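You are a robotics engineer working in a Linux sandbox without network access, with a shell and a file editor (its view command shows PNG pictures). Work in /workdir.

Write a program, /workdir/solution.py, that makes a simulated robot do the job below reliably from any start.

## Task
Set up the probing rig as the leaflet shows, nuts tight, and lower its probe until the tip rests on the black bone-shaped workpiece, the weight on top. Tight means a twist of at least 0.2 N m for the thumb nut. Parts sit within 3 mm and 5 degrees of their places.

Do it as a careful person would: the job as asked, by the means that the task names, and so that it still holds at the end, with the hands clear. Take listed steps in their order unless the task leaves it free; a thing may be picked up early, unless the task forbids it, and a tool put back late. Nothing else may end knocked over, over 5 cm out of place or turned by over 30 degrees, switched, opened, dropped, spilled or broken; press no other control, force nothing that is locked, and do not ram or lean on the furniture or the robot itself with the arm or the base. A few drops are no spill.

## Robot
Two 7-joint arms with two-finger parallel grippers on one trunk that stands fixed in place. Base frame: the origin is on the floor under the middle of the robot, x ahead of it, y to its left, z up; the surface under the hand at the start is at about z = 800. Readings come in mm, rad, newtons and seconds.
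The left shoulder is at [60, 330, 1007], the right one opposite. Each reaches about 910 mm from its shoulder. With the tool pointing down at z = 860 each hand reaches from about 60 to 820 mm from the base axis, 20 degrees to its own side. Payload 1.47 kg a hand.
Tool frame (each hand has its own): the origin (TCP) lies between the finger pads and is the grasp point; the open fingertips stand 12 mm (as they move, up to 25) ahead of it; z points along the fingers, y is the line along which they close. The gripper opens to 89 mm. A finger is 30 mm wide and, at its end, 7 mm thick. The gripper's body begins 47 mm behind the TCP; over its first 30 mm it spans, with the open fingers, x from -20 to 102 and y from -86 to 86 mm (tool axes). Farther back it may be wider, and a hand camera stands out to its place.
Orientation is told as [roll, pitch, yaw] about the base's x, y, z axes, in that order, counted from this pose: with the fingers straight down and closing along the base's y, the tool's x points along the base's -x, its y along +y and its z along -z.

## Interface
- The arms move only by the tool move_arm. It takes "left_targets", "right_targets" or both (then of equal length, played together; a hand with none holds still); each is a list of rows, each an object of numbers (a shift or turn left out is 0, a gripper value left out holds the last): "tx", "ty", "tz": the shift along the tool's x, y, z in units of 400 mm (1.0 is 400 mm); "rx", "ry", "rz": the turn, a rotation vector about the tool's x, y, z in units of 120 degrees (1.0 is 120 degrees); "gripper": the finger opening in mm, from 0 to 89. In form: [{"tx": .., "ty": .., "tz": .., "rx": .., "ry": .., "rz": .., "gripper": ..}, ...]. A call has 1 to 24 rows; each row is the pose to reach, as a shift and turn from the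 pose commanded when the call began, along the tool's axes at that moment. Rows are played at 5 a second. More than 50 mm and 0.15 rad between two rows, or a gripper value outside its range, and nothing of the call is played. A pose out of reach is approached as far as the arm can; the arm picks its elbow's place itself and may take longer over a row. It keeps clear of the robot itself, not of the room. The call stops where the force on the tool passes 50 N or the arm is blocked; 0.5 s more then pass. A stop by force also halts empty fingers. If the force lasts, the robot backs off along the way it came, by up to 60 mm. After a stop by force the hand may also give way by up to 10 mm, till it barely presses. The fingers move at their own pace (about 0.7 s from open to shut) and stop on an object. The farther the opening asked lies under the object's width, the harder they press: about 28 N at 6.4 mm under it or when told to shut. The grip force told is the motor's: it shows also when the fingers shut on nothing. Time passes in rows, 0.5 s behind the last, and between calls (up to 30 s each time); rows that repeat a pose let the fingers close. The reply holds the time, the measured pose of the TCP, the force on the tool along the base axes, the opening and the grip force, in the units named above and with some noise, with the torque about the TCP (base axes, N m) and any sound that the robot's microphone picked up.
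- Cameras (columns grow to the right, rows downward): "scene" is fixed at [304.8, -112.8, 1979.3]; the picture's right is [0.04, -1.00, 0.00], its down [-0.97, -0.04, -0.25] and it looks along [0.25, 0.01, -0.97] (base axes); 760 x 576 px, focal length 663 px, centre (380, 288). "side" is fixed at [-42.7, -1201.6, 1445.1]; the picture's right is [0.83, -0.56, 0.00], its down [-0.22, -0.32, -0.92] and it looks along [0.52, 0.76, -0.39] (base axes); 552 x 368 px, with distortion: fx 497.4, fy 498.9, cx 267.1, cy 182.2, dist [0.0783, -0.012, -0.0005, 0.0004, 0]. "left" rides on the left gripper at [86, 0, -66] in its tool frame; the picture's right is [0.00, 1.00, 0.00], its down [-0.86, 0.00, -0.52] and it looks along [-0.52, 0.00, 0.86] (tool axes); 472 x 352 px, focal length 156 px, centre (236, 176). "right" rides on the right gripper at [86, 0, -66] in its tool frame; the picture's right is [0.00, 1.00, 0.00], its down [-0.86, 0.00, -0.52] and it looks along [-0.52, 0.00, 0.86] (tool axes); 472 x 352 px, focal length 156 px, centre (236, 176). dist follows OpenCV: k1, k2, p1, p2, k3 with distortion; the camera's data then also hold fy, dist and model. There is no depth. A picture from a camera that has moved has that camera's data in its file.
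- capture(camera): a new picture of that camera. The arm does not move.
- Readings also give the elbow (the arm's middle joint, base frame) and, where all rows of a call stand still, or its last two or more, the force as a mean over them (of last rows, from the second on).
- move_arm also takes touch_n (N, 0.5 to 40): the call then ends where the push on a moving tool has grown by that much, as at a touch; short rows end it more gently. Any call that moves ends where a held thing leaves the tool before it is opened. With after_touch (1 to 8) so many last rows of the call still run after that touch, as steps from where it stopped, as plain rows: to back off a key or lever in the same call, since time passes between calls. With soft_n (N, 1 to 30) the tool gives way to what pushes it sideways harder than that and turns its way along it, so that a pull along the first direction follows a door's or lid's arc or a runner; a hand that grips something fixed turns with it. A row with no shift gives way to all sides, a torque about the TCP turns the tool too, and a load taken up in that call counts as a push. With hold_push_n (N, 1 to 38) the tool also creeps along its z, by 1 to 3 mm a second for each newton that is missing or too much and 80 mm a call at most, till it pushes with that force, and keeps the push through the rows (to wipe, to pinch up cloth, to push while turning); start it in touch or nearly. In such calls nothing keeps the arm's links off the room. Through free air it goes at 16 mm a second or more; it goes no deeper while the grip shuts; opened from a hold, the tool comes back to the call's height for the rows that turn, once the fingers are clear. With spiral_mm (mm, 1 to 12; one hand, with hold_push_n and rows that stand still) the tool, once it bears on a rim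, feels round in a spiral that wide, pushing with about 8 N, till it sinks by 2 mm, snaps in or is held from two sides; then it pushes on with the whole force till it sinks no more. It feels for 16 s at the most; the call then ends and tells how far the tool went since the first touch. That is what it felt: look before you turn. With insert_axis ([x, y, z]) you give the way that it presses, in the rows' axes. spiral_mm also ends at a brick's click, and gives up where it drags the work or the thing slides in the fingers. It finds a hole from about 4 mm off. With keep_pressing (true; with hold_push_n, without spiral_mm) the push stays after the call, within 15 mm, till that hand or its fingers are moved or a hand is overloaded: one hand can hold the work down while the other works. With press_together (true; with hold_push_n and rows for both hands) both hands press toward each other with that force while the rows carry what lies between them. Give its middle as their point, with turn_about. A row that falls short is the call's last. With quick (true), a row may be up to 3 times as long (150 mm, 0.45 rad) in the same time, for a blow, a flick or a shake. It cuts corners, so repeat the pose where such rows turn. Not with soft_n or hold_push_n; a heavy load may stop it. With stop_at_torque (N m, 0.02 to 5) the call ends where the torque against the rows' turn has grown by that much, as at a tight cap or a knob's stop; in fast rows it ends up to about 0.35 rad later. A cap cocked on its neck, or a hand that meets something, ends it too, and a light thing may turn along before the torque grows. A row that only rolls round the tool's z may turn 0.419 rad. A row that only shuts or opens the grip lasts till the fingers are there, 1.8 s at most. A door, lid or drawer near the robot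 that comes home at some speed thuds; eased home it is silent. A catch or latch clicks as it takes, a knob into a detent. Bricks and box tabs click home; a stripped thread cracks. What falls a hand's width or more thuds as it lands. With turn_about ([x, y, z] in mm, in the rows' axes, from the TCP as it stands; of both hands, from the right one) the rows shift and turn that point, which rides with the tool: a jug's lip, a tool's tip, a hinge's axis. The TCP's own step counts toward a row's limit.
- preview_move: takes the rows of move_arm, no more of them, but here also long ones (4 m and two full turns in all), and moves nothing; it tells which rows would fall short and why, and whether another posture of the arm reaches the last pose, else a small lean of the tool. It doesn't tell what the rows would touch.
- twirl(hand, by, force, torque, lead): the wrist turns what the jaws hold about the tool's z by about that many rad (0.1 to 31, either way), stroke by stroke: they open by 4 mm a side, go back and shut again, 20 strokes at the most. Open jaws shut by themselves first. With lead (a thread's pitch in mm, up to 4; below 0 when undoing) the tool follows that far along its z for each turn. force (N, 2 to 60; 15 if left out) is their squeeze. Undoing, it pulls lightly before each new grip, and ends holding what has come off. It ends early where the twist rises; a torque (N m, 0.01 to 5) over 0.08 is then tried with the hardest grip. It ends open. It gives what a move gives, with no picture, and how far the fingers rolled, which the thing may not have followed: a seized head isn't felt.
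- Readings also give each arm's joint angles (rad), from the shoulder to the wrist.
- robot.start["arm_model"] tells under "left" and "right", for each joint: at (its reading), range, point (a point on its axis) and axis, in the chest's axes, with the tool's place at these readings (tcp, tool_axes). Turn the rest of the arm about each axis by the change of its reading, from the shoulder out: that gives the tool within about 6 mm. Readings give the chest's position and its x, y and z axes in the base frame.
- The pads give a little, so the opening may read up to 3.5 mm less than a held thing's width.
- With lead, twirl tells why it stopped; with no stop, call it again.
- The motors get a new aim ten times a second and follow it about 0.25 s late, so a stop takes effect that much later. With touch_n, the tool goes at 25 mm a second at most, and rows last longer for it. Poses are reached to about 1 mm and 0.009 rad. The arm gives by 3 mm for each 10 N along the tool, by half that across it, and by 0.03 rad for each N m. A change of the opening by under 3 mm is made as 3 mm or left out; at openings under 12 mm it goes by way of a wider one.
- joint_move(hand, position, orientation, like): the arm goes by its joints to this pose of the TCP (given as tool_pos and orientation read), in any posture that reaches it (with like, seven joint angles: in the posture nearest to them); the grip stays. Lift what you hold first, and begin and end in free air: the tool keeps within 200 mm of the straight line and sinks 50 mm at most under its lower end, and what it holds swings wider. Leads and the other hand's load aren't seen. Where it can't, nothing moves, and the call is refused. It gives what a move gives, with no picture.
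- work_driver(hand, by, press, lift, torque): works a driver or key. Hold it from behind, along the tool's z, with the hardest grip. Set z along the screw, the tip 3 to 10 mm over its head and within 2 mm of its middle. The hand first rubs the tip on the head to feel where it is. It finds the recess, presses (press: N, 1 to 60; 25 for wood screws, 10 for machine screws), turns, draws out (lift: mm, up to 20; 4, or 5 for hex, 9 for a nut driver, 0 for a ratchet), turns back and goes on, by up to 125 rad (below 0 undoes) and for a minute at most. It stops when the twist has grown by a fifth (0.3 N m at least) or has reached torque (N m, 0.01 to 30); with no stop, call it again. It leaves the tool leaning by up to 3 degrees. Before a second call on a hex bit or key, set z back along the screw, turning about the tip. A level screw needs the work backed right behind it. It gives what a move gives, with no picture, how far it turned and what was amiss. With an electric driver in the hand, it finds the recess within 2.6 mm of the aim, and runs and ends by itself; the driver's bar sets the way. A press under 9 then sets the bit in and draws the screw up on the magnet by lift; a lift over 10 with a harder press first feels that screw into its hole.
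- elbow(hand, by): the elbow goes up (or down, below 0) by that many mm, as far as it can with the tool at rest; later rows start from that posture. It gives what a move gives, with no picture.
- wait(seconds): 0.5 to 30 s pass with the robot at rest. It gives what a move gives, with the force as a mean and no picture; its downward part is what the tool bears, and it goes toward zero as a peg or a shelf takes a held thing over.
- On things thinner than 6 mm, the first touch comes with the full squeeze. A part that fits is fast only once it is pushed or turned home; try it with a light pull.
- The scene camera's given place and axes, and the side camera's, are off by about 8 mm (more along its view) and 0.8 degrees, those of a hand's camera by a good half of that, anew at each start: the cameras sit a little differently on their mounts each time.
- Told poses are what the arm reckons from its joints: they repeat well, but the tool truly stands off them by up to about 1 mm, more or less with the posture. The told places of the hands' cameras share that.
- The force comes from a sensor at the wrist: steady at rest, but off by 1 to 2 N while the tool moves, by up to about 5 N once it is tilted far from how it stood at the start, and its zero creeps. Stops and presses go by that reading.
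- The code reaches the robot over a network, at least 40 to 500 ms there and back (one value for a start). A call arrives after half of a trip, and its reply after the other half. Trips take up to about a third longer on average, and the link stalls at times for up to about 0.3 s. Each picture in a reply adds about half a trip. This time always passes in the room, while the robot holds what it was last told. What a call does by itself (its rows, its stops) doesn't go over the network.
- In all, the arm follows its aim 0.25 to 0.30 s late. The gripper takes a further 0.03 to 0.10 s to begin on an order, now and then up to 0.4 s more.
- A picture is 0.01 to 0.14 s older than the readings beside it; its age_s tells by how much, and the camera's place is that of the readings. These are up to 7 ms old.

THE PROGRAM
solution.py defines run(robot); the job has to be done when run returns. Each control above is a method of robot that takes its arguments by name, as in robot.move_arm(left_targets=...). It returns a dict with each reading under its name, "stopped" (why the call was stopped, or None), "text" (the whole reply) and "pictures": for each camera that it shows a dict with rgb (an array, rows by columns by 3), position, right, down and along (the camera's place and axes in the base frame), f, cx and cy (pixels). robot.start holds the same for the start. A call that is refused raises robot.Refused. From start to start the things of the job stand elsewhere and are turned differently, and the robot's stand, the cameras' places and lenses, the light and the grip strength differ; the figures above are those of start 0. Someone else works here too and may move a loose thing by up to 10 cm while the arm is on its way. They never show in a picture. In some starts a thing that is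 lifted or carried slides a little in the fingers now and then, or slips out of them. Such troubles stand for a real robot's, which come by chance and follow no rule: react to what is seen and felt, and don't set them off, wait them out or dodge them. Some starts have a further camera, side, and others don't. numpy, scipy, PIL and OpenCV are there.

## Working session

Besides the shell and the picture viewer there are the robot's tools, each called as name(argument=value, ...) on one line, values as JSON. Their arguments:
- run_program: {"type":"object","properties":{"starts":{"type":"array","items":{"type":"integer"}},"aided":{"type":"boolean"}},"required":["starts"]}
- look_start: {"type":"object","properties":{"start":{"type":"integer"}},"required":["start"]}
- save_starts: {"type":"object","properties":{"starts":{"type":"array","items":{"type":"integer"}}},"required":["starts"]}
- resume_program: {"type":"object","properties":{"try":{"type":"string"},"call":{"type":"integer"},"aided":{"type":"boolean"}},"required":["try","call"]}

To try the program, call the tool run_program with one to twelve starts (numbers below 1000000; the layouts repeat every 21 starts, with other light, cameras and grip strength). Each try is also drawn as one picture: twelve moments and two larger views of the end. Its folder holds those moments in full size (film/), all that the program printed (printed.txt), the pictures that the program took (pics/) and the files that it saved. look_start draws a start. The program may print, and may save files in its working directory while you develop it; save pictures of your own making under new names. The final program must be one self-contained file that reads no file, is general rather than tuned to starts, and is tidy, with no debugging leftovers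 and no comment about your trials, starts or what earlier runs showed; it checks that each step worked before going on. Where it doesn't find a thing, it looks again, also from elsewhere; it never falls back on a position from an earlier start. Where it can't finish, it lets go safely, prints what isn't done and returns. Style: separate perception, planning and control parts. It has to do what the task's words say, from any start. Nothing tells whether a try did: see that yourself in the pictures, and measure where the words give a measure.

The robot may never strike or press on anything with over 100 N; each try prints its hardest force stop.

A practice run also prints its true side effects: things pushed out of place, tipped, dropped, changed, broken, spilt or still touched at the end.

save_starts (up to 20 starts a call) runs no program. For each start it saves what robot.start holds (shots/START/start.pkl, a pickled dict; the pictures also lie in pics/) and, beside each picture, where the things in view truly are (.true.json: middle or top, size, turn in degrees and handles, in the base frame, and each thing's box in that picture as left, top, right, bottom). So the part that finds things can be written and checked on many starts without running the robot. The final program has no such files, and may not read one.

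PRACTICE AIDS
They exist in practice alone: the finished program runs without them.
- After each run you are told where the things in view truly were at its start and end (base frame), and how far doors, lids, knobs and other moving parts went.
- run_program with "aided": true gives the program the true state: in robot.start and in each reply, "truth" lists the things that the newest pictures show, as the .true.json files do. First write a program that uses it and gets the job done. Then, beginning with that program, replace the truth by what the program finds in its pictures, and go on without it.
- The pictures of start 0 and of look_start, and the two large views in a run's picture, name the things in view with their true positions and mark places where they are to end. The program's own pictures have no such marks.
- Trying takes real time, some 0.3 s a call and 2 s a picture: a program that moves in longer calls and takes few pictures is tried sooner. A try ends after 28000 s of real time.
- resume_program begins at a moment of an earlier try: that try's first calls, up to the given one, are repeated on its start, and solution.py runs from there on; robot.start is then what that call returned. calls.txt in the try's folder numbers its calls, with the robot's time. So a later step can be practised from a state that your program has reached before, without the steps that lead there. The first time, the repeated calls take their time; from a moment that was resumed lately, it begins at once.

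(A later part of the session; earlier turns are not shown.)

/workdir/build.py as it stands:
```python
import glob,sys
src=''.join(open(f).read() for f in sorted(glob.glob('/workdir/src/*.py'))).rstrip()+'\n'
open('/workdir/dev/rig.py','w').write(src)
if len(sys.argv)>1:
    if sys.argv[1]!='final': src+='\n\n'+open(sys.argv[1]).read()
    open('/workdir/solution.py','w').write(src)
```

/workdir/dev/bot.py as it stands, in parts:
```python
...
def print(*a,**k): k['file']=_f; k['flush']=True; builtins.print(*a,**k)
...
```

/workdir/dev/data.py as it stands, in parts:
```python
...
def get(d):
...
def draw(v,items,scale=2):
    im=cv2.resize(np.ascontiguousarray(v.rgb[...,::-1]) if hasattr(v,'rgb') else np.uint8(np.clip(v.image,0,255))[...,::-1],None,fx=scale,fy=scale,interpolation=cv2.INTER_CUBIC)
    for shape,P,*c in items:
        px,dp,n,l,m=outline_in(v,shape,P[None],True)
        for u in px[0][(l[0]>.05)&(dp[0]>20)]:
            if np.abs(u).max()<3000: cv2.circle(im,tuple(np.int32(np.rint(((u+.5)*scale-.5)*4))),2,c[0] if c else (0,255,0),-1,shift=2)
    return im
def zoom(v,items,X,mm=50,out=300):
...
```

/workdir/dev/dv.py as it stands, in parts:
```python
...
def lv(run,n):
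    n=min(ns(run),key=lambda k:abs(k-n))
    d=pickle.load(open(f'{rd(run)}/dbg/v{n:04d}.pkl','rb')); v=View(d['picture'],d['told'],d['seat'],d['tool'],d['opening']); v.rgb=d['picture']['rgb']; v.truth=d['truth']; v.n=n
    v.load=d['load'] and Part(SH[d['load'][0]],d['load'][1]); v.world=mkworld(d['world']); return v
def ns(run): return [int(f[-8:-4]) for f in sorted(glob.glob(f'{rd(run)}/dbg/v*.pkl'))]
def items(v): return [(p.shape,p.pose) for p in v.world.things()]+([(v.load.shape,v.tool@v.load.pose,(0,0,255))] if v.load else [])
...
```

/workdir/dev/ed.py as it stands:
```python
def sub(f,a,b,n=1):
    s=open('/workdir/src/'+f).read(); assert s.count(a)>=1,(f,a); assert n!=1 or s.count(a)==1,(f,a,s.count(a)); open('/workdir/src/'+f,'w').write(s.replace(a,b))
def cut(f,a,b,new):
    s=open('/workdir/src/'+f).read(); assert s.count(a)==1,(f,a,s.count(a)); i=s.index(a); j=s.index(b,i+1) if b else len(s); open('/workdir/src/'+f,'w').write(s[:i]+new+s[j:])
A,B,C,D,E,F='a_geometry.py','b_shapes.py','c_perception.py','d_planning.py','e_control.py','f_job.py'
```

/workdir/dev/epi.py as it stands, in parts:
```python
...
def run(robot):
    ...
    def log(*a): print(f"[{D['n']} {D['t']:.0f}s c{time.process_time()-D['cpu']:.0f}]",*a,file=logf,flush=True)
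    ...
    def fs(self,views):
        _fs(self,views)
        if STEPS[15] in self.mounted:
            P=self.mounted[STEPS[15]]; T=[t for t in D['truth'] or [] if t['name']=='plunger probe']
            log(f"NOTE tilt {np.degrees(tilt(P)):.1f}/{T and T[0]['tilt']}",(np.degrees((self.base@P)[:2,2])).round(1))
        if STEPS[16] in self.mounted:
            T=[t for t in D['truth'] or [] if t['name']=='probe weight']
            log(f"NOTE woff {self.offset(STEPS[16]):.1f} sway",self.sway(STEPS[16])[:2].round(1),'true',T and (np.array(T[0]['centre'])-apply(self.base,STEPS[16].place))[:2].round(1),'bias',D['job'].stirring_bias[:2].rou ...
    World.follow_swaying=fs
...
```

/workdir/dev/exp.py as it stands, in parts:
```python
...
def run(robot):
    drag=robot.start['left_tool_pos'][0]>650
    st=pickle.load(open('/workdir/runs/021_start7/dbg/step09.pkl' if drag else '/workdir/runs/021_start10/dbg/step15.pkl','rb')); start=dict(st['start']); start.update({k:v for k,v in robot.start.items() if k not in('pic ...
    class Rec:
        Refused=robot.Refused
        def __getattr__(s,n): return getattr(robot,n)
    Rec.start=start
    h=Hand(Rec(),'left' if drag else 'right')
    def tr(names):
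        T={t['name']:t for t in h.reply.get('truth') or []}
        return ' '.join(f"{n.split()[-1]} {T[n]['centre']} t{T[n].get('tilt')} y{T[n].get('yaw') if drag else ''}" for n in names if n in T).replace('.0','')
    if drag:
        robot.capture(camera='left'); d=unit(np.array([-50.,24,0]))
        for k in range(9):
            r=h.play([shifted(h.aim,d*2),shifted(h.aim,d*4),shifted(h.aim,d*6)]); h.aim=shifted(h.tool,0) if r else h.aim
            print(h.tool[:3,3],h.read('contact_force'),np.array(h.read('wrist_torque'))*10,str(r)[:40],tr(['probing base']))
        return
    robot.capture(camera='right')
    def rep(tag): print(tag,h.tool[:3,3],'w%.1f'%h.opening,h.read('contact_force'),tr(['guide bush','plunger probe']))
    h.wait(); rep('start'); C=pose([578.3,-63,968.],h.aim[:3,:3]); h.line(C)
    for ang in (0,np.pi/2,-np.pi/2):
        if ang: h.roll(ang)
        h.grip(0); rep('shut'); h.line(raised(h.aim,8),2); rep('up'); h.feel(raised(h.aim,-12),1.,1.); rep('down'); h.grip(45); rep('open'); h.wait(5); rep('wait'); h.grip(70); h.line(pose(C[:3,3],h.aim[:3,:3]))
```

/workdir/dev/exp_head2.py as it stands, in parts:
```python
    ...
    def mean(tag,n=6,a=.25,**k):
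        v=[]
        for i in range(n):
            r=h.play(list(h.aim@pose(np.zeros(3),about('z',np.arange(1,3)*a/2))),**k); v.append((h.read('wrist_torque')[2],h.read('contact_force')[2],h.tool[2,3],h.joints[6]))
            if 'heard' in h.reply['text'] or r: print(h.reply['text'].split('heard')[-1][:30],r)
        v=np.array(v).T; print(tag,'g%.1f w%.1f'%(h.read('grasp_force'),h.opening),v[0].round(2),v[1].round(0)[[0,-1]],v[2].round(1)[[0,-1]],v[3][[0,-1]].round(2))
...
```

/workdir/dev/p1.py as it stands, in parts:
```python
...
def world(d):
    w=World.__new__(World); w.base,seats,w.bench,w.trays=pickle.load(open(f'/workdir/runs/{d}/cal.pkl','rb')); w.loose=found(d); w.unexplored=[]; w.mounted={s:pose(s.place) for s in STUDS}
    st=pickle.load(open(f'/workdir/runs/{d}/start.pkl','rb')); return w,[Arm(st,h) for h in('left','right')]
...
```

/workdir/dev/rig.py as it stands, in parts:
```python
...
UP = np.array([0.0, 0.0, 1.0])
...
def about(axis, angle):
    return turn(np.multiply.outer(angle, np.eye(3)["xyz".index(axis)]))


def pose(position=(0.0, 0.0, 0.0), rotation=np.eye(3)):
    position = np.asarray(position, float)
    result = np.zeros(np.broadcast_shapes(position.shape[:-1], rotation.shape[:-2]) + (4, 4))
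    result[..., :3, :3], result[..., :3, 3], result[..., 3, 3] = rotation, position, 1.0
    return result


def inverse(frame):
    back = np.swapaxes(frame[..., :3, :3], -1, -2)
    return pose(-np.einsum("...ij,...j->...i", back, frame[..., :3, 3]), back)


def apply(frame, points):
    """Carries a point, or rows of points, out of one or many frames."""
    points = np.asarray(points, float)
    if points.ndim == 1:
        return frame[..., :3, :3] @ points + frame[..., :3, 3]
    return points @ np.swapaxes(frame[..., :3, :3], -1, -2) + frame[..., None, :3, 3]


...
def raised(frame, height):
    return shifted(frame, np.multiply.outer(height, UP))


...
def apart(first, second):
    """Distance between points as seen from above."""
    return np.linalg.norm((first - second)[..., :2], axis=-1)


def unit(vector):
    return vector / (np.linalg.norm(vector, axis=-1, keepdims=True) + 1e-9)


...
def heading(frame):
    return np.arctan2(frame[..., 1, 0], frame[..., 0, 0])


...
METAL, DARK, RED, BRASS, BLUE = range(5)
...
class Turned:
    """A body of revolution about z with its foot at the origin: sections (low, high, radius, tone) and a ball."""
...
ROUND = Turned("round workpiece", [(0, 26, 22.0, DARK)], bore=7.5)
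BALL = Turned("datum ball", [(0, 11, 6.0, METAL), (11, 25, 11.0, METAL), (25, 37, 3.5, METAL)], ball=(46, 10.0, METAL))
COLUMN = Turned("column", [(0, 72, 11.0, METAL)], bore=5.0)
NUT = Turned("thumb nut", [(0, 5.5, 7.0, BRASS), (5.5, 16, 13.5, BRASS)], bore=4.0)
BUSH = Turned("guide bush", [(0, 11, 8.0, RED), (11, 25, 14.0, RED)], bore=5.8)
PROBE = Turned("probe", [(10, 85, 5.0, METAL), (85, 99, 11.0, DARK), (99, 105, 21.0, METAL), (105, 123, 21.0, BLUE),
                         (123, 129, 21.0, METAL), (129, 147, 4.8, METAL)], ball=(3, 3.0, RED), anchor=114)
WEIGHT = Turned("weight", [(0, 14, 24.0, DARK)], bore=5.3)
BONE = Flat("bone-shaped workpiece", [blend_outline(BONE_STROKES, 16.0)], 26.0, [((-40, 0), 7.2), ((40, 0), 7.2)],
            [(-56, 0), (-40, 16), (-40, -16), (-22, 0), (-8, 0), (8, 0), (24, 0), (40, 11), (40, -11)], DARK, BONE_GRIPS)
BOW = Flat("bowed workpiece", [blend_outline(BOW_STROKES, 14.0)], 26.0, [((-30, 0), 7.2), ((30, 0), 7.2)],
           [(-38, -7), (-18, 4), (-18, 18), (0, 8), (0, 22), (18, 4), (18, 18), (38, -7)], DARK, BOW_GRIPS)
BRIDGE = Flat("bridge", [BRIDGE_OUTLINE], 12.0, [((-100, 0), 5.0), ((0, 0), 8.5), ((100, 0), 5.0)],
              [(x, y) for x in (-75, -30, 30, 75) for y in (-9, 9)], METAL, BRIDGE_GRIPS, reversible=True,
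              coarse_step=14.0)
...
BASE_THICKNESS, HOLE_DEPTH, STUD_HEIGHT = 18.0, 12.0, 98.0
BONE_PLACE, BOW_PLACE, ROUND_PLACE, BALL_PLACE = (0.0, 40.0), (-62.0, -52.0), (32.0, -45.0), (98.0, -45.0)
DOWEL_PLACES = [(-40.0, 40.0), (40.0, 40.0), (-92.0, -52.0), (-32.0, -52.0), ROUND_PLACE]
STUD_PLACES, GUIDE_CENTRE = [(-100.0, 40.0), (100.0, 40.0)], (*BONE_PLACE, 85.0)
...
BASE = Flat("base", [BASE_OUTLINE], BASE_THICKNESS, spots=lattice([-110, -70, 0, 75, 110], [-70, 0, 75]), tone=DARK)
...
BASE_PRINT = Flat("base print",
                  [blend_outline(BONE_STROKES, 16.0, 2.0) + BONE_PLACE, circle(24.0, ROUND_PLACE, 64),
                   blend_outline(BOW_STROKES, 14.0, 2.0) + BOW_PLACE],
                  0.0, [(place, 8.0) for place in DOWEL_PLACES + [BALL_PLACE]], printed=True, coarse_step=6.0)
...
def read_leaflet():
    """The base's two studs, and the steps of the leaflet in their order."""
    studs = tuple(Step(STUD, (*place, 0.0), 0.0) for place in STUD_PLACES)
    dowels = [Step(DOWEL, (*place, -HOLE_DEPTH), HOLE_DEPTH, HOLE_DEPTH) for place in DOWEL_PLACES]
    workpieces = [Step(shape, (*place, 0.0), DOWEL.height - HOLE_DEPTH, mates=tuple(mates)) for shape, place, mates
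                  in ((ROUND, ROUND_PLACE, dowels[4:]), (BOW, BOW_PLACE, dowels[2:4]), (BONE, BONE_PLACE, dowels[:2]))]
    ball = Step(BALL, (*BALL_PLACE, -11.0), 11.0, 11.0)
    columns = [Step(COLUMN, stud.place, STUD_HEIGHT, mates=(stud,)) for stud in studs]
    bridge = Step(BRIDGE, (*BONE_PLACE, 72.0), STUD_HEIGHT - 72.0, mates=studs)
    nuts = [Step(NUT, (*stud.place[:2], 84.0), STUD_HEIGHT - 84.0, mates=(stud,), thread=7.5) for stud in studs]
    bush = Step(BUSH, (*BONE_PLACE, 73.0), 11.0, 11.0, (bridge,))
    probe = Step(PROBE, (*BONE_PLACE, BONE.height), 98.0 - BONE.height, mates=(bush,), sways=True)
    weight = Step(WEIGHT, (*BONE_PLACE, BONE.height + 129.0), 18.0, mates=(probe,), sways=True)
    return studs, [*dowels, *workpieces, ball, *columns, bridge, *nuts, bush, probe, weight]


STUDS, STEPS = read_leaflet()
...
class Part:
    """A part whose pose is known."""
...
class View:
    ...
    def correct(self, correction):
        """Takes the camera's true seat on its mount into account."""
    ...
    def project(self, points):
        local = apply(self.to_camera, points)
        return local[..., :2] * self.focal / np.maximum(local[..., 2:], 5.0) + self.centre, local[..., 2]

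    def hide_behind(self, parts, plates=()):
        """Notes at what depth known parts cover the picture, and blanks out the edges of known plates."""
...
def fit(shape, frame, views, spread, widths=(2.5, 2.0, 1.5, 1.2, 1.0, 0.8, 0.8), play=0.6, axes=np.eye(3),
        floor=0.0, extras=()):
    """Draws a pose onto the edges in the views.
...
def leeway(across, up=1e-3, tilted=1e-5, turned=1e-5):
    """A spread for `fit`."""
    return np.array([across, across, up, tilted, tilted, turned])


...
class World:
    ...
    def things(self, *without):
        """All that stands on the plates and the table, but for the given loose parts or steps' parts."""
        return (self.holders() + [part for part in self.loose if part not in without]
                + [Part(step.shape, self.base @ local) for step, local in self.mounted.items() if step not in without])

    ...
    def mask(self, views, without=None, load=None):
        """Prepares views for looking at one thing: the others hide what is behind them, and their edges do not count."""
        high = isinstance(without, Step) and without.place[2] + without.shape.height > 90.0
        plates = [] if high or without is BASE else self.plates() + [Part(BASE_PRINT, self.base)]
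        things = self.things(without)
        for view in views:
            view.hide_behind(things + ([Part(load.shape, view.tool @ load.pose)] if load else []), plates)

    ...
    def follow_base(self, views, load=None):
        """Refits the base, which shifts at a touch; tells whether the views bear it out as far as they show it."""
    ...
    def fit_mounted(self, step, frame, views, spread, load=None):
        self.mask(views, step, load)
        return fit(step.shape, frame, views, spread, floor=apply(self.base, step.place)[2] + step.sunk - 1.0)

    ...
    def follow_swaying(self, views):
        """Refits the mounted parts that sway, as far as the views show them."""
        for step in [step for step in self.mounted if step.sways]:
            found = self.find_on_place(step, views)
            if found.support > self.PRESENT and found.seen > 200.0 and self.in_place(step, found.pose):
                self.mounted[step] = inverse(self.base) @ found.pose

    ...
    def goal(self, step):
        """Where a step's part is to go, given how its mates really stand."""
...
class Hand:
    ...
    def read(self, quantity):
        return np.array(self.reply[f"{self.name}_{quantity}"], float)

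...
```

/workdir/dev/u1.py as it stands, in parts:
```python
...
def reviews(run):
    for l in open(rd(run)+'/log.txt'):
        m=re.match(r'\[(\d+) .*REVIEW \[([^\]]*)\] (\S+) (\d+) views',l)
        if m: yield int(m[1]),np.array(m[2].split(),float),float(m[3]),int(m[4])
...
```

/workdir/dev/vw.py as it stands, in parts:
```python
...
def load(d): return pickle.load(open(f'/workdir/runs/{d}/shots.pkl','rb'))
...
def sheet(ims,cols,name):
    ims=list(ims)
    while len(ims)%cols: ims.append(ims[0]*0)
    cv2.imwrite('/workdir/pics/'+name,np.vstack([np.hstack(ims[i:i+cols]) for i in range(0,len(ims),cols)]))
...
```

```bash
cd /workdir && cat dev/dv.py; ls runs/034_start106/dbg | awk -F'[v.]' '$2>1020 && $2<1040' ; sed -n 1,135p src/b_shapes.py
```

```text
from rig import *
import rig,pickle,glob,sys,time,os
from data import draw,zoom,NAMES,SH
from vw import sheet
np.set_printoptions(precision=2,suppress=True,linewidth=200)
ALL=list(STUDS)+STEPS
if os.path.exists('/workdir/pics/a.png'): os.remove('/workdir/pics/a.png')
def mkworld(s):
    w=World.__new__(World); w.base,w.bench,w.trays,w.unexplored=s['base'],s['bench'],s['trays'],s['unexplored']; w.decoys=[Part(SH[n],P) for n,P in s.get('decoys',[])]; w.missed=[Part(SH[n],P) for n,P in s.get('missed',[])]
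    w.loose=[Part(SH[n],*r) for n,*r in s['loose']]; w.mounted={ALL[i]:P for i,P in s['mounted'].items()}; return w
def rd(run): return sorted(glob.glob(f'/workdir/runs/{run}*'))[0]
def lv(run,n):
    n=min(ns(run),key=lambda k:abs(k-n))
    d=pickle.load(open(f'{rd(run)}/dbg/v{n:04d}.pkl','rb')); v=View(d['picture'],d['told'],d['seat'],d['tool'],d['opening']); v.rgb=d['picture']['rgb']; v.truth=d['truth']; v.n=n
    v.load=d['load'] and Part(SH[d['load'][0]],d['load'][1]); v.world=mkworld(d['world']); return v
def ns(run): return [int(f[-8:-4]) for f in sorted(glob.glob(f'{rd(run)}/dbg/v*.pkl'))]
def items(v): return [(p.shape,p.pose) for p in v.world.things()]+([(v.load.shape,v.tool@v.load.pose,(0,0,255))] if v.load else [])
if __name__=='__main__':
    run=sys.argv[1]; mode=sys.argv[2]; ims=[]
    for n in map(int,sys.argv[3:]):
        v=lv(run,n)
        if mode[0]=='h': ims.append(zoom(v,items(v) if mode=='h' else [],apply(v.tool,[0,0,25.]),55,400))
        else: ims.append(draw(v,items(v) if mode=='f' else [],1.5))
    sheet(ims,min(len(ims),3 if mode[0]=='h' else 2),'a.png')
v1024.pkl
v1030.pkl
v1036.pkl
# ======================================================================================================================
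# Shapes of the parts, the bench and the hand
# ======================================================================================================================

METAL, DARK, RED, BRASS, BLUE = range(5)


@dataclass
class Marks:
    """What a shape shows to each of N eyes: M edge points with direction and visible length, and K colour spots."""

    points: np.ndarray
    tangents: np.ndarray
    lengths: np.ndarray
    spots: np.ndarray
    spot_weights: np.ndarray
    tones: np.ndarray


@dataclass
class Grip:
    """A line along a part's z on which the pads can close, across the part's y after a turn by `angle`."""

    place: tuple
    angle: float
    width: float
    low: float
    high: float
    most_lean: float
    price: float = 0.0


class Turned:
    """A body of revolution about z with its foot at the origin: sections (low, high, radius, tone) and a ball."""

    printed = False
    round = True
    ELEVATIONS = np.radians(np.arange(-87.5, 88.0, 5.0))

    def __init__(self, name, sections, bore=0.0, ball=None, anchor=None, chamfer=0.0):
        self.name, self.bore, self.ball = name, bore, ball
        self.reversible = len(sections) == 1
        self.sections = [(low + chamfer, high - chamfer, radius - chamfer / 6, tone)
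                         for low, high, radius, tone in sections]
        self.solids = [section[:3] for section in sections]
        self.pieces = [prism(circle(radius, count=16), a, b) for low, high, radius in self.solids
                       for a, b in itertools.pairwise(spaced(low, high, 9.0))]
        if ball:
            centre, radius, _ = ball
            self.solids.append((centre - 0.55 * radius, centre + 0.55 * radius, 0.9 * radius))
            self.pieces.append(np.vstack([at_height(circle(radius * np.cos(a), count=12), centre + radius * np.sin(a))
                                          for a in np.radians([-80, -40, 0, 40, 80])]))
        self.skin = np.unique(np.vstack(self.pieces), axis=0)
        self.height = self.skin[:, 2].max()
        self.radius = max(solid[2] for solid in self.solids)
        self.anchor = np.array([0.0, 0.0, anchor or self.height / 2])
        self.size = max(self.height / 2, self.radius)
        self.cue = max(section[3] for section in sections)
        widest = [solid for solid in self.solids if solid[2] == self.radius]
        self.grips = [Grip((0.0, 0.0), 0.0, 2 * self.radius, widest[0][0], widest[-1][1], 1.75 if self.reversible else np.pi)]
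        self.core = np.vstack([at_height(circle(0.6 * radius, count=4), z) for low, high, radius in self.solids
                               for z in spaced(low + 2.0, high - 2.0, 6.0)])
        views = [self._seen_from(self.anchor + 170.0 * np.array([np.cos(e), 0.0, np.sin(e)]), self.size / 3.5)
                 for e in self.ELEVATIONS]
        self.table = [np.float32([view[k] for view in views]) for k in range(5)]
        self.tones = views[0][5]

    def contains(self, points):
        radii, heights = np.hypot(points[:, 0], points[:, 1]), points[:, 2]
        return np.any([(heights > low + 1.5) & (heights < high - 1.5) & (radii < radius - 1.5)
                       for low, high, radius in self.solids], 0)

    def marks(self, eyes, fine):
        azimuth = np.arctan2(eyes[:, 1], eyes[:, 0])
        reach = np.hypot(eyes[:, 0], eyes[:, 1])
        if fine:
            *arrays, tones = self._seen_from(np.array([reach[0], 0.0, eyes[0, 2]]), 1.8)
            points, tangents, lengths, spots, weights = (array[None] for array in arrays)
        else:
            elevation = np.arctan2(eyes[:, 2] - self.anchor[2], reach)
            index = np.clip((elevation / np.pi + 0.5) * len(self.ELEVATIONS), 0, len(self.ELEVATIONS) - 1).astype(int)
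            points, tangents, lengths, spots, weights = (array[index] for array in self.table)
            tones = self.tones
        spin = np.zeros((len(eyes), 3, 3), np.float32)
        spin[:, 0, 0] = spin[:, 1, 1] = np.cos(azimuth)
        spin[:, 0, 1], spin[:, 1, 0], spin[:, 2, 2] = np.sin(azimuth), -np.sin(azimuth), 1.0
        return Marks(points @ spin, tangents @ spin, lengths, spots @ spin, weights, tones)

    def _seen_from(self, eye, step):
        """Rims, limbs and colour spots as seen from an eye in the x-z plane."""
        edges, spots = [], []

        def add_ring(height, radius, shown=True):
            ring = circle(1.0, count=max(8, 2 * int(np.pi * radius / step)))
            edges.append((at_height(ring * radius, height), at_height(ring[:, ::-1] * [-1, 1], 0.0),
                          np.full(len(ring), shown * 2 * np.pi * radius / len(ring))))

        for height, radius in sorted({(z, r) for low, high, r, _ in self.sections for z in (low, high)}):
            add_ring(height, radius)
        if self.bore:
            add_ring(self.sections[-1][1], self.bore, eye[2] > self.height)
            add_ring(0.0, self.bore, eye[2] < 0.0)
        for low, high, radius, tone in self.sections:
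            count = max(1, int(round((high - low) / step)))
            heights = low + (np.arange(count) + 0.5) * (high - low) / count
            grazing = np.arccos(min(1.0, radius / max(eye[0], 1e-6)))
            for side in (-1.0, 1.0):
                limb = np.tile([radius * np.cos(grazing), side * radius * np.sin(grazing)], (count, 1))
                edges.append((np.c_[limb, heights], np.tile(UP, (count, 1)),
                              np.full(count, (grazing > 0.3) * (high - low) / count)))
            wall = radius * np.array([[0.87, -0.5], [0.87, 0.5]])
            face = circle(0.75 * radius, count=4)
            spots += [(p, tone, radius * (high - low)) for p in at_height(wall, (low + high) / 2)]
            spots += [(p, tone, radius * radius * 0.8) for p in at_height(face, high if eye[2] > high else low)]
        if self.ball:
            height, radius, tone = self.ball
            sight = unit(eye - height * UP)
            plane = np.array([[0.0, 1.0, 0.0], np.cross(sight, [0.0, 1.0, 0.0])])
            ring = circle(1.0, count=max(8, 2 * int(np.pi * radius / step)))
            edges.append((height * UP + radius * ring @ plane, (ring[:, ::-1] * [-1, 1]) @ plane,
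                          np.full(len(ring), 2 * np.pi * radius / len(ring))))
            spots.append((height * UP + radius * sight, tone, np.pi * radius * radius))
        points, tangents, lengths = (np.concatenate(column) for column in zip(*edges))
        places, tones, areas = (np.array(column) for column in zip(*spots))
        return points, tangents, lengths * self._open(points, eye), places, areas * self._open(places, eye), tones

    def _open(self, points, eye):
        """Which points the body itself does not hide from the eye."""
        rays = eye - points
        rise = np.where(np.abs(rays[:, 2]) < 1e-6, 1e-6, rays[:, 2])
        nearest = -np.sum(points[:, :2] * rays[:, :2], 1) / (np.sum(rays[:, :2] ** 2, 1) + 1e-9)
        hidden = np.zeros(len(points), bool)
        for low, high, radius, *_ in self.sections + self.solids[len(self.sections):]:
            first, last = np.sort([(low + 0.1 - points[:, 2]) / rise, (high - 0.1 - points[:, 2]) / rise], axis=0)
            closest = points[:, :2] + np.clip(nearest, np.maximum(first, 0.0), last)[:, None] * rays[:, :2]
```

```bash
cd /workdir/dev && cat data.py | head -60; cat > w1.py <<'X'
from dv import *
ims=[]
for n in (1024,1030,1036):
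    v=lv('034_start106',n); c=apply(v.world.base,[0,40,105.]); print(v.eye-c)
    ims+= [zoom(v,[],c,75,480)]
for n in (1024,1030,1036):
    v=lv('034_start106',n); ims+=[draw(v,[],1.017)]
sheet(ims,3,'a.png')
X
python3 w1.py
```

```text
from rig import *
import rig,pickle,os,glob,time
np.set_printoptions(precision=2,suppress=True,linewidth=200)
RUNS=sorted(os.path.basename(d) for d in glob.glob('/workdir/runs/00[78]_*'))
NAMES={'locating dowel':DOWEL,'bone-shaped workpiece':BONE,'bowed workpiece':BOW,'round workpiece':ROUND,'datum ball':BALL,'bridge column':COLUMN,'probe bridge':BRIDGE,'guide bush':BUSH,'plunger probe':PROBE,'probe weight':WEIGHT}
def get(d):
    S=pickle.load(open(f'/workdir/runs/{d}/shots.pkl','rb')); st=pickle.load(open(f'/workdir/runs/{d}/start.pkl','rb'))
    truth={}
    for p in S:
        for t in p['truth']: 
            if not any(u['name']==t['name'] and np.linalg.norm(np.subtract(u['centre'],t['centre']))<3 for u in truth.values()): truth[len(truth)]=t
    truth=list(truth.values())
    M={h:inverse(pose(st[h+'_tool_pos'],rotation_from_reading(st[h+'_orientation'])))@told_camera(st['pictures'][h]) for h in('left','right')}
    V=[]
    for p in S[1:]:
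        v=View(p,p['T']@M[p['hand']],tool=p['T'],opening=p['width']); v.hand=p['hand']; v.rgb=p['rgb']; V.append(v)
    f=f'/workdir/runs/{d}/cal.pkl'
    if not os.path.exists(f):
        th=[t for t in truth if 'base' in t['name']][0]; B=pose([*th['centre'][:2],818],about('z',np.radians(th['yaw'])))
        sight=[(h,v,find_print(v,B,20,np.radians([0.]))) for h in M for v in [v for v in V if v.hand==h][:6]]
        base,seats=calibrate(sight,B)
        for v in V: v.correct(seats[v.hand])
        scene=View(S[0],told_camera(S[0]))
        bench=find_in_scene(BENCH,scene,lattice(np.arange(450.0, 850.0, 6.0), np.arange(-250.0, 250.0, 6.0), [800.]), np.radians(np.arange(-9.0, 9.1, 1.5)))[0]; bench[2,3]=800
        t=time.time(); trays=[find_plate(TRAY,V,bench@pose([*p,0]),70,.15) for p in TRAY_PLACES]; bench=find_plate(BOARD,V,bench,45,.05)
        g=fit(BOARD,bench,V,np.array([3,3,3,1e-5,1e-5,.02]))
        print(d,time.time()-t,[np.r_[x[:2,3],np.degrees(heading(x))] for x in trays+[bench]],g.pose[:3,3],g.support)
        pickle.dump((base,seats,bench,trays),open(f,'wb'))
    base,seats,bench,trays=pickle.load(open(f,'rb'))
    for v in V: v.correct(seats[v.hand])
    w=World.__new__(World); w.base,w.bench,w.trays=base,bench,trays; w.loose=[]; w.missed=[]; w.decoys=[]; w.unexplored=[]; w.mounted={s:pose(s.place) for s in STUDS}; w.start=st
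    return w,V,truth
if __name__=='__main__':
    for d in RUNS: get(d)
def draw(v,items,scale=2):
    im=cv2.resize(np.ascontiguousarray(v.rgb[...,::-1]) if hasattr(v,'rgb') else np.uint8(np.clip(v.image,0,255))[...,::-1],None,fx=scale,fy=scale,interpolation=cv2.INTER_CUBIC)
    for shape,P,*c in items:
        px,dp,n,l,m=outline_in(v,shape,P[None],True)
        for u in px[0][(l[0]>.05)&(dp[0]>20)]:
            if np.abs(u).max()<3000: cv2.circle(im,tuple(np.int32(np.rint(((u+.5)*scale-.5)*4))),2,c[0] if c else (0,255,0),-1,shift=2)
    return im
def zoom(v,items,X,mm=50,out=300):
    uv,z=v.project(np.asarray(X,float)); s=mm*v.focal/z*2/out
    src=np.ascontiguousarray(v.rgb[...,::-1]) if hasattr(v,'rgb') else np.uint8(np.clip(v.image,0,255))[...,::-1]
    im=cv2.warpAffine(src,np.array([[s,0,uv[0]-s*out/2],[0,s,uv[1]-s*out/2]]),(out,out),flags=cv2.INTER_CUBIC|cv2.WARP_INVERSE_MAP)
    for shape,P,*c in items:
        px,dp,n,l,m=outline_in(v,shape,P[None],True)
        for u in px[0][(l[0]>.05)&(dp[0]>20)]:
            q=(u-uv)/s+out/2
            if np.abs(q).max()<3000: cv2.circle(im,tuple(np.int32(np.rint(q))),1,c[0] if c else (0,255,0),-1)
    return im
def best(V,X,n):
    X=np.array(X,float)
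    ok=[v for v in V if v.cells(*v.project(X[None]))[1][0]]
    return sorted(ok,key=lambda v:np.linalg.norm(X-v.eye))[:n]
SH={s.name:s for s in list(NAMES.values())+[NUT]}
def found(d): return [Part(SH[n],P) for n,P in pickle.load(open(f'/workdir/runs/{d}/found.pkl','rb'))]
[-19.67 170.59 133.78]
[-112.7    55.67   94.66]
[-123.53  -24.64   93.96]
```

View /workdir/pics/a.png

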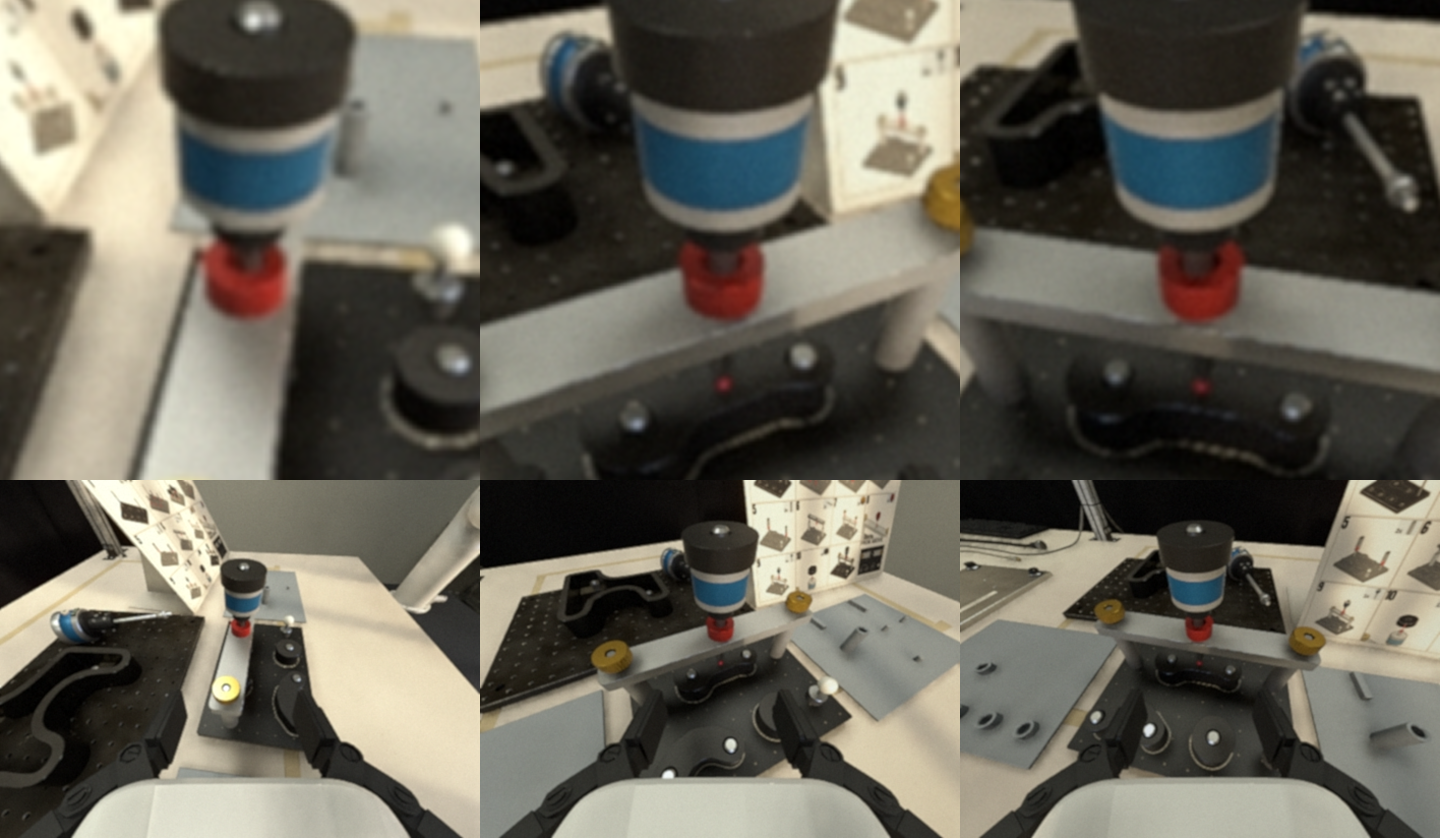

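```bash
cd /workdir/dev && cat > w2.py <<'X'
from dv import *
import re
def true_base(T,guess):
    pts=[]
    for t in T:
        c=np.array(t['centre'][:2],float); loc=apply(inverse(guess),[*c,818])[:2]
        cand={'probing base':[(0,0)],'locating dowel':DOWEL_PLACES,'datum ball':[BALL_PLACE],'round workpiece':[ROUND_PLACE],'bridge column':STUD_PLACES}.get(t['name'])
        if cand:
            p=min(cand,key=lambda p:np.linalg.norm(loc-p))
            if np.linalg.norm(loc-p)<4: pts.append((p,c,1.5 if 'base' in t['name'] else 1 if 'dowel' in t['name'] or 'ball' in t['name'] else .6))
    f=lambda x:np.concatenate([(apply(pose([x[0],x[1],818],about('z',x[2])),[*p,0])[:2]-c)*w for p,c,w in pts])
    x=least_squares(f,np.r_[guess[:2,3],heading(guess)]).x
    return pose([x[0],x[1],818],about('z',x[2]))
def events(pattern):
    for d in sorted(glob.glob(f'/workdir/runs/{pattern}*')):
        run=os.path.basename(d); L=open(d+'/log.txt').read().split('\n'); N=ns(run)
        for i,l in enumerate(L):
            if 'NOTE woff' in l:
                n=int(l[1:].split()[0]); k=N.index(n); V=[lv(run,m) for m in N[k-2:k+1]]
                T={}
                for v in [lv(run,N[k-3])]+V:
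                    for t in v.truth: T[(t['name'],tuple(np.round(np.array(t['centre'])/20)))]=t
                T=list(T.values()); w=V[-1].world; B=true_base(T,w.base); TT={t['name']:np.array(t['centre'],float) for t in T}
                yield run,n,V,w,B,TT,l
if __name__=='__main__':
    E=[]
    for run,n,V,w,B,TT,l in events(sys.argv[1]):
        for v in V: v.picture=None
        nom=apply(B,[0,40,0.])
        print(run,n,'base err',(apply(w.base,[0,40,0.])-nom)[:2].round(1),*[f"{k.split()[-1]} {(TT[k]-nom)[:2].round(1)}" for k in('probe bridge','guide bush','plunger probe','probe weight')],f"|w| {apart(TT['probe weight'],nom):.1f}",l.split('woff')[1][:4])
        E.append((run,n,[v.n for v in V],B,TT))
    pickle.dump(E,open('/workdir/dev/wev.pkl','wb'))
X
python3 w2.py 034
```

```text
034_start104 1233 base err [-0.5  0.6] bridge [0.1 0.3] bush [0.1 0.3] probe [1.1 0.3] weight [ 5.1 -0.7] |w| 5.1  5.3
034_start104 1264 base err [-0.5  0.9] bridge [0.1 0.3] bush [-0.9  1.3] probe [-0.9  1.3] weight [-1.9  2.3] |w| 3.0  2.7
034_start104 1296 base err [-0.1  1. ] bridge [0.1 0.3] bush [-0.9  1.3] probe [-0.9  1.3] weight [-1.9  2.3] |w| 3.0  2.5
034_start106 972 base err [-0.2 -1.2] bridge [0.  0.1] bush [0.  0.1] probe [1.  0.1] weight [ 4.  -0.9] |w| 4.1  4.6
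034_start106 1003 base err [ 1.1 -0.1] bridge [0.  0.1] bush [0.  0.1] probe [1.  1.1] weight [2.  1.1] |w| 2.3  3.0
034_start106 1036 base err [0.7 0.6] bridge [-1.1  0.1] bush [-1.1  1.1] probe [-2.1  1.1] weight [-4.1  2.1] |w| 4.6  3.2
034_start106 1171 base err [0.9 0.4] bridge [-1.   0.1] bush [0.  0.1] probe [1.  0.1] weight [4.  0.1] |w| 4.0  4.3
034_start106 1204 base err [ 1.3 -0.1] bridge [-1.   0.1] bush [-1.   1.1] probe [-2.   1.1] weight [-5.   1.1] |w| 5.1  3.7
034_start106 1235 base err [ 0.3 -0.4] bridge [0.  0.1] bush [-1.   0.1] probe [-2.   0.1] weight [-6.   0.1] |w| 6.0  5.2
034_start106 1337 base err [0.8 0. ] bridge [-1.   0.1] bush [0.  0.1] probe [ 1.  -0.9] weight [ 4.  -2.9] |w| 5.0  6.2
034_start106 1370 base err [1.2 0.2] bridge [0.  0.1] bush [-1.   1.1] probe [-2.   1.1] weight [-5.   3.1] |w| 5.8  4.9
034_start106 1472 base err [0.8 0.2] bridge [0.  0.1] bush [0.  0.1] probe [ 1.  -0.9] weight [ 5.  -4.9] |w| 7.0  7.7
034_start106 1504 base err [1.3 0.3] bridge [0.  0.1] bush [-1.   1.1] probe [-2.   1.1] weight [-6.   3.1] |w| 6.7  6.0
034_start106 1607 base err [0.8 0. ] bridge [-1.   0.1] bush [-2.   0.1] probe [-3.  -0.9] weight [-10.   -3.9] |w| 10.7  11.
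034_start130 964 base err [-0.7  0.1] bridge [0.3 0.4] bush [0.3 0.4] probe [ 0.3 -0.6] weight [ 0.3 -1.6] |w| 1.7  1.4
034_start131 853 base err [-0.3 -0.3] bridge [-0.4  0.3] bush [-0.4  1.3] probe [-1.4  2.3] weight [-2.4  6.3] |w| 6.7  6.5
034_start131 989 base err [0.7 0.4] bridge [-0.4  0.3] bush [0.6 0.3] probe [ 0.6 -0.7] weight [ 3.6 -3.7] |w| 5.2  5.8
034_start131 1128 base err [0.4 0.7] bridge [-0.4  0.3] bush [-0.4  0.3] probe [0.6 1.3] weight [2.6 2.3] |w| 3.5  3.1
034_start131 1160 base err [0.2 0.4] bridge [-0.4  0.3] bush [-1.4  0.3] probe [-1.4  1.3] weight [-3.4  1.3] |w| 3.6  2.7
034_start131 1192 base err [-0.3  0. ] bridge [-0.4  0.3] bush [-1.4  0.3] probe [-1.4  0.3] weight [-3.4 -0.7] |w| 3.5  2.9
034_start131 1225 base err [-0.2 -0.1] bridge [-0.4  0.3] bush [-1.4  0.3] probe [-2.4  0.3] weight [-4.4 -0.7] |w| 4.5  3.5
034_start131 1258 base err [-0. -0.] bridge [-0.4  0.3] bush [-0.4  0.3] probe [-1.4 -0.7] weight [-0.4  0.3] |w| 0.5  0.5
034_start134 916 base err [0.  0.5] bridge [0.7 1.2] bush [-0.3  1.2] probe [-0.3  2.2] weight [-1.3  4.2] |w| 4.4  4.0
034_start134 944 base err [ 0.1 -0.7] bridge [0.7 1.2] bush [0.7 0.2] probe [1.7 0.2] weight [ 2.7 -1.8] |w| 3.2  2.6
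034_start135 928 base err [-0.8 -0.2] bridge [-0.3  0.3] bush [-1.3 -0.7] probe [-2.3 -0.7] weight [-3.3 -2.7] |w| 4.2  3.5
034_start135 958 base err [-0.4  0. ] bridge [-0.3  0.3] bush [-0.3 -0.7] probe [-0.3 -1.7] weight [ 0.7 -2.7] |w| 2.8  4.3
034_start135 987 base err [-0.2  0. ] bridge [-0.3  0.3] bush [-1.3  0.3] probe [-1.3  1.3] weight [-3.3  3.3] |w| 4.6  3.4
034_start135 1016 base err [-0.3 -0.1] bridge [-0.3  0.3] bush [-0.3  0.3] probe [-1.3  1.3] weight [-2.3  2.3] |w| 3.2  2.2
034_start136 841 base err [ 0.1 -0.6] bridge [-0.1 -0. ] bush [-0.1  1. ] probe [-1.1  2. ] weight [-3.1  4. ] |w| 5.0  4.5
034_start136 870 base err [-0.1 -0.6] bridge [-0.1 -0. ] bush [-1.1 -0. ] probe [-1.1 -0. ] weight [-2.1 -1. ] |w| 2.4  2.2
034_start139 888 base err [-0.3  0.5] bridge [0.  0.6] bush [ 0.  -0.4] probe [-1.  -0.4] weight [-1.  -2.4] |w| 2.6  2.9
034_start139 918 base err [1.  1.1] bridge [0.  0.6] bush [-1.   0.6] probe [-2.   0.6] weight [-4.   0.6] |w| 4.0  3.0
034_start139 948 base err [1.  1.1] bridge [0.  0.6] bush [-1.   0.6] probe [-1.   0.6] weight [-3.   1.6] |w| 3.4  2.6
034_start140 965 base err [-0.7 -0.6] bridge [-0.   0.5] bush [-0.  -0.5] probe [-0.  -0.5] weight [-0.  -2.5] |w| 2.5  1.7
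034_start142 870 base err [ 0.9 -1.3] bridge [-0.1 -0.1] bush [-1.1 -0.1] probe [-1.1 -0.1] weight [-1.1 -1.1] |w| 1.5  1.1
```

```bash
cd /workdir/dev && cat > w3.py <<'X'
from dv import *
E=pickle.load(open('wev.pkl','rb'))
PR,WE,BU=STEPS[15],STEPS[16],STEPS[14]
def register(w,v,members,tilted=0.004):
    v.hide_behind([Part(s.shape,w.base@w.mounted[s]) for s in w.mounted])
    f=fit(BASE_PRINT,w.base,[v],leeway(1.2,1.0,tilted,tilted),(2.0,1.5,1.2,1.0,0.8,0.8),play=0.0,extras=[Part(BASE,pose(-BASE_THICKNESS*UP))]+[Part(s.shape,w.mounted[s]) for s in w.mounted if s.shape in members])
    v.correct(inverse(v.told)@w.base@inverse(f.pose)@v.camera); return f
res={}
for run,n,N,B,TT in E:
    V=[lv(run,m) for m in N]; w=V[-1].world
    for s in (PR,WE):
        if s not in w.mounted: w.mounted[s]=inverse(w.base)@w.goal(s)
    tw=apply(inverse(B),TT['probe weight'])-[0,40,0]
    def rec(name,P): res.setdefault(name,[]).append(np.r_[B[:2,:2]@(apply(inverse(w.base),P)-[0,40,0]-tw)[:2],P[2]-TT['probe weight'][2]])
    b0=w.base
    w.follow_base(V); w.follow_swaying(V); rec('old',apply(w.base@w.mounted[WE],WEIGHT.anchor)); rec('oldprobe',apply(w.base@w.mounted[PR],[0,0,137.]))
    P0=w.mounted[PR]; W0=w.mounted[WE]; cams=[inverse(v.told)@v.camera for v in V]
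    for mname,members in (('all',(BRIDGE,NUT,COLUMN,BALL,BONE,BOW,ROUND)),('top',(BRIDGE,NUT,BUSH,BALL))):
        for v,c in zip(V,cams): v.correct(c); register(w,v,members)
        for up in (0.01,1.0):
            f=w.fit_mounted(WE,w.base@W0,V,leeway(1.5,up,0.02)); rec(f'{mname} weight up{up}',apply(f.pose,WEIGHT.anchor))
            P=w.base@P0; P=raised(P,844-P[2,3]) 
            w.mask(V,PR); f=fit(PROBE,P,V,leeway(1.5,up,0.02),play=0.2,floor=844); rec(f'{mname} probe up{up}',apply(f.pose,[0,0,137.]))
            for v in V: v.hide_behind([p for p in w.things(PR,WE)])
            f=fit(PROBE,P,V,leeway(1.5,up,0.02),play=0.2,floor=844,extras=[Part(WEIGHT,pose([0,0,130.]))]); rec(f'{mname} both up{up}',apply(f.pose,[0,0,137.]))
for k,r in res.items():
    r=np.array(r); print(f'{k:22s} mean',r.mean(0),'sd',r.std(0),'max',np.abs(r).max(0))
X
python3 w3.py
```

```text
old                    mean [ 0.78 -0.33 -0.49] sd [0.44 0.71 0.42] max [1.85 1.5  1.65]
oldprobe               mean [ 0.41 -0.31  0.18] sd [0.56 0.72 0.48] max [1.62 1.67 1.85]
all weight up0.01      mean [ 0.93 -0.42 -0.49] sd [0.61 0.6  0.42] max [2.35 1.8  1.65]
all probe up0.01       mean [ 1.33 -0.5  -0.18] sd [0.89 0.68 0.17] max [3.47 1.97 0.75]
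all both up0.01        mean [ 0.9  -0.37 -0.18] sd [0.73 0.57 0.18] max [2.67 1.52 0.75]
all weight up1.0       mean [ 0.87 -0.37  0.02] sd [0.59 0.57 0.2 ] max [2.22 1.68 0.4 ]
all probe up1.0        mean [ 0.33 -0.21  0.99] sd [0.54 0.59 0.32] max [1.67 1.67 1.65]
all both up1.0         mean [ 0.69 -0.3   0.32] sd [0.61 0.51 0.21] max [1.85 1.3  0.82]
top weight up0.01      mean [ 0.9  -0.46 -0.49] sd [0.64 0.59 0.42] max [2.43 1.66 1.65]
top probe up0.01       mean [ 1.34 -0.52 -0.18] sd [0.88 0.65 0.17] max [3.44 1.95 0.74]
top both up0.01        mean [ 0.89 -0.44 -0.18] sd [0.74 0.59 0.18] max [2.65 1.78 0.74]
top weight up1.0       mean [ 0.84 -0.42 -0.01] sd [0.62 0.56 0.19] max [2.32 1.54 0.4 ]
top probe up1.0        mean [ 0.29 -0.25  1.  ] sd [0.55 0.52 0.32] max [1.61 1.47 1.6 ]
top both up1.0         mean [ 0.67 -0.36  0.3 ] sd [0.6  0.53 0.21] max [2.08 1.72 0.71]
```

```bash
cd /workdir/dev && cat > w4.py <<'X'
from dv import *
E=pickle.load(open('wev.pkl','rb'))
PR,WE,BU=STEPS[15],STEPS[16],STEPS[14]
exec(open('w3.py').read().split('res={}')[0].split("STEPS[14]\n")[1])
# mean unwrapped picture of the probe: lateral x height, on the plane through the axis facing the camera, and the front line
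acc=[];front=[]
zs=np.arange(-5,155,0.25); xs=np.arange(-32,32.1,0.25)
for run,n,N,B,TT in E:
    V=[lv(run,m) for m in N]; w=V[-1].world; w.base=B
    for s in (PR,WE):
        if s not in w.mounted: w.mounted[s]=inverse(w.base)@w.goal(s)
    a=np.r_[TT['plunger probe'][:2],917.]; b=np.r_[TT['probe weight'][:2],981.]; ax=unit(b-a)
    if ax[2]<np.cos(np.radians(3.3)): continue
    for v in V:
        register(w,v,(BRIDGE,NUT,COLUMN,BALL,BONE,BOW,ROUND))
        o=b-ax*137; to=unit((v.eye-b)*[1,1,0]); side=np.cross(UP,to); dist=apart(v.eye,b)
        if dist>150: continue
        # front line at given radius
        rows=[]
        for r in (21.,24.):
            px=v.project(o+zs[:,None]*ax+r*to)[0]; rows.append(cv2.remap(v.image,np.float32(px[None]),None,cv2.INTER_LINEAR)[0])
        front.append(rows)
        # limbs: radius r on the grazing line
        out=[]
        for z in (102,114,126,137):
            g=np.arccos(np.abs(xs)/dist); P=o+z*ax+np.outer(np.abs(xs)*np.cos(g),to)+np.outer(xs*np.sin(g),side)
            out.append(cv2.remap(v.image,np.float32(v.project(P)[0][None]),None,cv2.INTER_LINEAR)[0])
        acc.append(out)
front=np.array(front); acc=np.array(acc); print(front.shape)
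def edges(prof,x):
    d=np.sqrt((np.diff(prof,axis=1)**2).sum(2)); d=(d/d.max(1,keepdims=True)).mean(0); xm=(x[1:]+x[:-1])/2; d=cv2.GaussianBlur(d[None],(0,0),1.5)[0]
    return [(round(xm[k],2),round(float(d[k]),2)) for k in range(1,len(d)-1) if d[k]>d[k-1] and d[k]>=d[k+1] and d[k]>0.13]
for k,r in enumerate((21,24)): print('front r',r,[(float(a),b) for a,b in edges(front[:,k],zs) if a>80])
for k,z in enumerate((102,114,126,137)): print('limb z',z,[(float(a),b) for a,b in edges(acc[:,k],xs)])
X
python3 w4.py
```

```text
(73, 2, 640, 3)
front r 21 [(100.62, 0.38), (106.38, 0.27), (123.88, 0.29), (129.12, 0.32), (149.88, 0.38), (151.88, 0.33)]
front r 24 [(102.88, 0.37), (108.38, 0.25), (125.38, 0.28), (130.38, 0.34), (150.38, 0.36), (152.88, 0.33)]
limb z 102 [(-20.88, 0.57), (20.88, 0.45), (29.12, 0.16), (30.38, 0.16)]
limb z 114 [(-24.88, 0.14), (-21.12, 0.51), (21.38, 0.47), (25.62, 0.18)]
limb z 126 [(-21.38, 0.4), (21.62, 0.41)]
limb z 137 [(-23.88, 0.53), (23.62, 0.54)]
```

```bash
cd /workdir && PYTHONPATH=dev python3 - <<'X'
from ed import *
cut(B,'PROBE = Turned','WEIGHT =','''PROBE = Turned("probe", [(10, 85, 5.0, METAL), (85, 101, 11.0, DARK), (101, 106.3, 21.0, METAL), (106.3, 124, 21.0, BLUE),
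                         (124, 130, 21.0, METAL), (130, 147, 4.8, METAL)], ball=(3, 3.0, RED), anchor=115)
''')
sub(B,'BONE.height + 129.0','BONE.height + 130.3')
X
python3 build.py; cd dev; sed -i 's/pose(\[0,0,130.\])/pose([0,0,130.3])/; s/\[0,0,137.\]/[0,0,137.3]/g' w3.py; python3 w3.py
```

```text
old                    mean [ 0.43 -0.13 -0.35] sd [0.57 0.62 0.42] max [1.72 1.14 1.47]
oldprobe               mean [-0.5   0.12  0.03] sd [0.61 0.98 0.26] max [1.96 3.32 0.86]
all weight up0.01      mean [ 0.68 -0.28 -0.35] sd [0.59 0.55 0.42] max [1.91 1.4  1.47]
all probe up0.01       mean [ 0.1  -0.14  0.12] sd [0.63 0.58 0.16] max [1.66 1.41 0.31]
all both up0.01        mean [ 0.14 -0.14  0.12] sd [0.52 0.57 0.16] max [1.48 1.45 0.32]
all weight up1.0       mean [ 0.64 -0.25  0.05] sd [0.57 0.54 0.2 ] max [1.81 1.28 0.54]
all probe up1.0        mean [-0.18 -0.03  0.39] sd [0.61 0.61 0.34] max [1.67 1.41 1.02]
all both up1.0         mean [ 0.05 -0.09  0.3 ] sd [0.53 0.57 0.21] max [1.48 1.44 0.7 ]
top weight up0.01      mean [ 0.63 -0.35 -0.35] sd [0.59 0.54 0.42] max [1.92 1.49 1.47]
top probe up0.01       mean [ 0.05 -0.18  0.12] sd [0.62 0.54 0.16] max [1.52 1.37 0.32]
top both up0.01        mean [ 0.11 -0.17  0.12] sd [0.52 0.53 0.16] max [1.33 1.47 0.32]
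top weight up1.0       mean [ 0.58 -0.32  0.02] sd [0.57 0.53 0.19] max [1.85 1.48 0.49]
top probe up1.0        mean [-0.23 -0.06  0.38] sd [0.59 0.57 0.32] max [1.53 1.18 0.97]
top both up1.0         mean [ 0.03 -0.12  0.28] sd [0.52 0.54 0.2 ] max [1.32 1.47 0.69]
```

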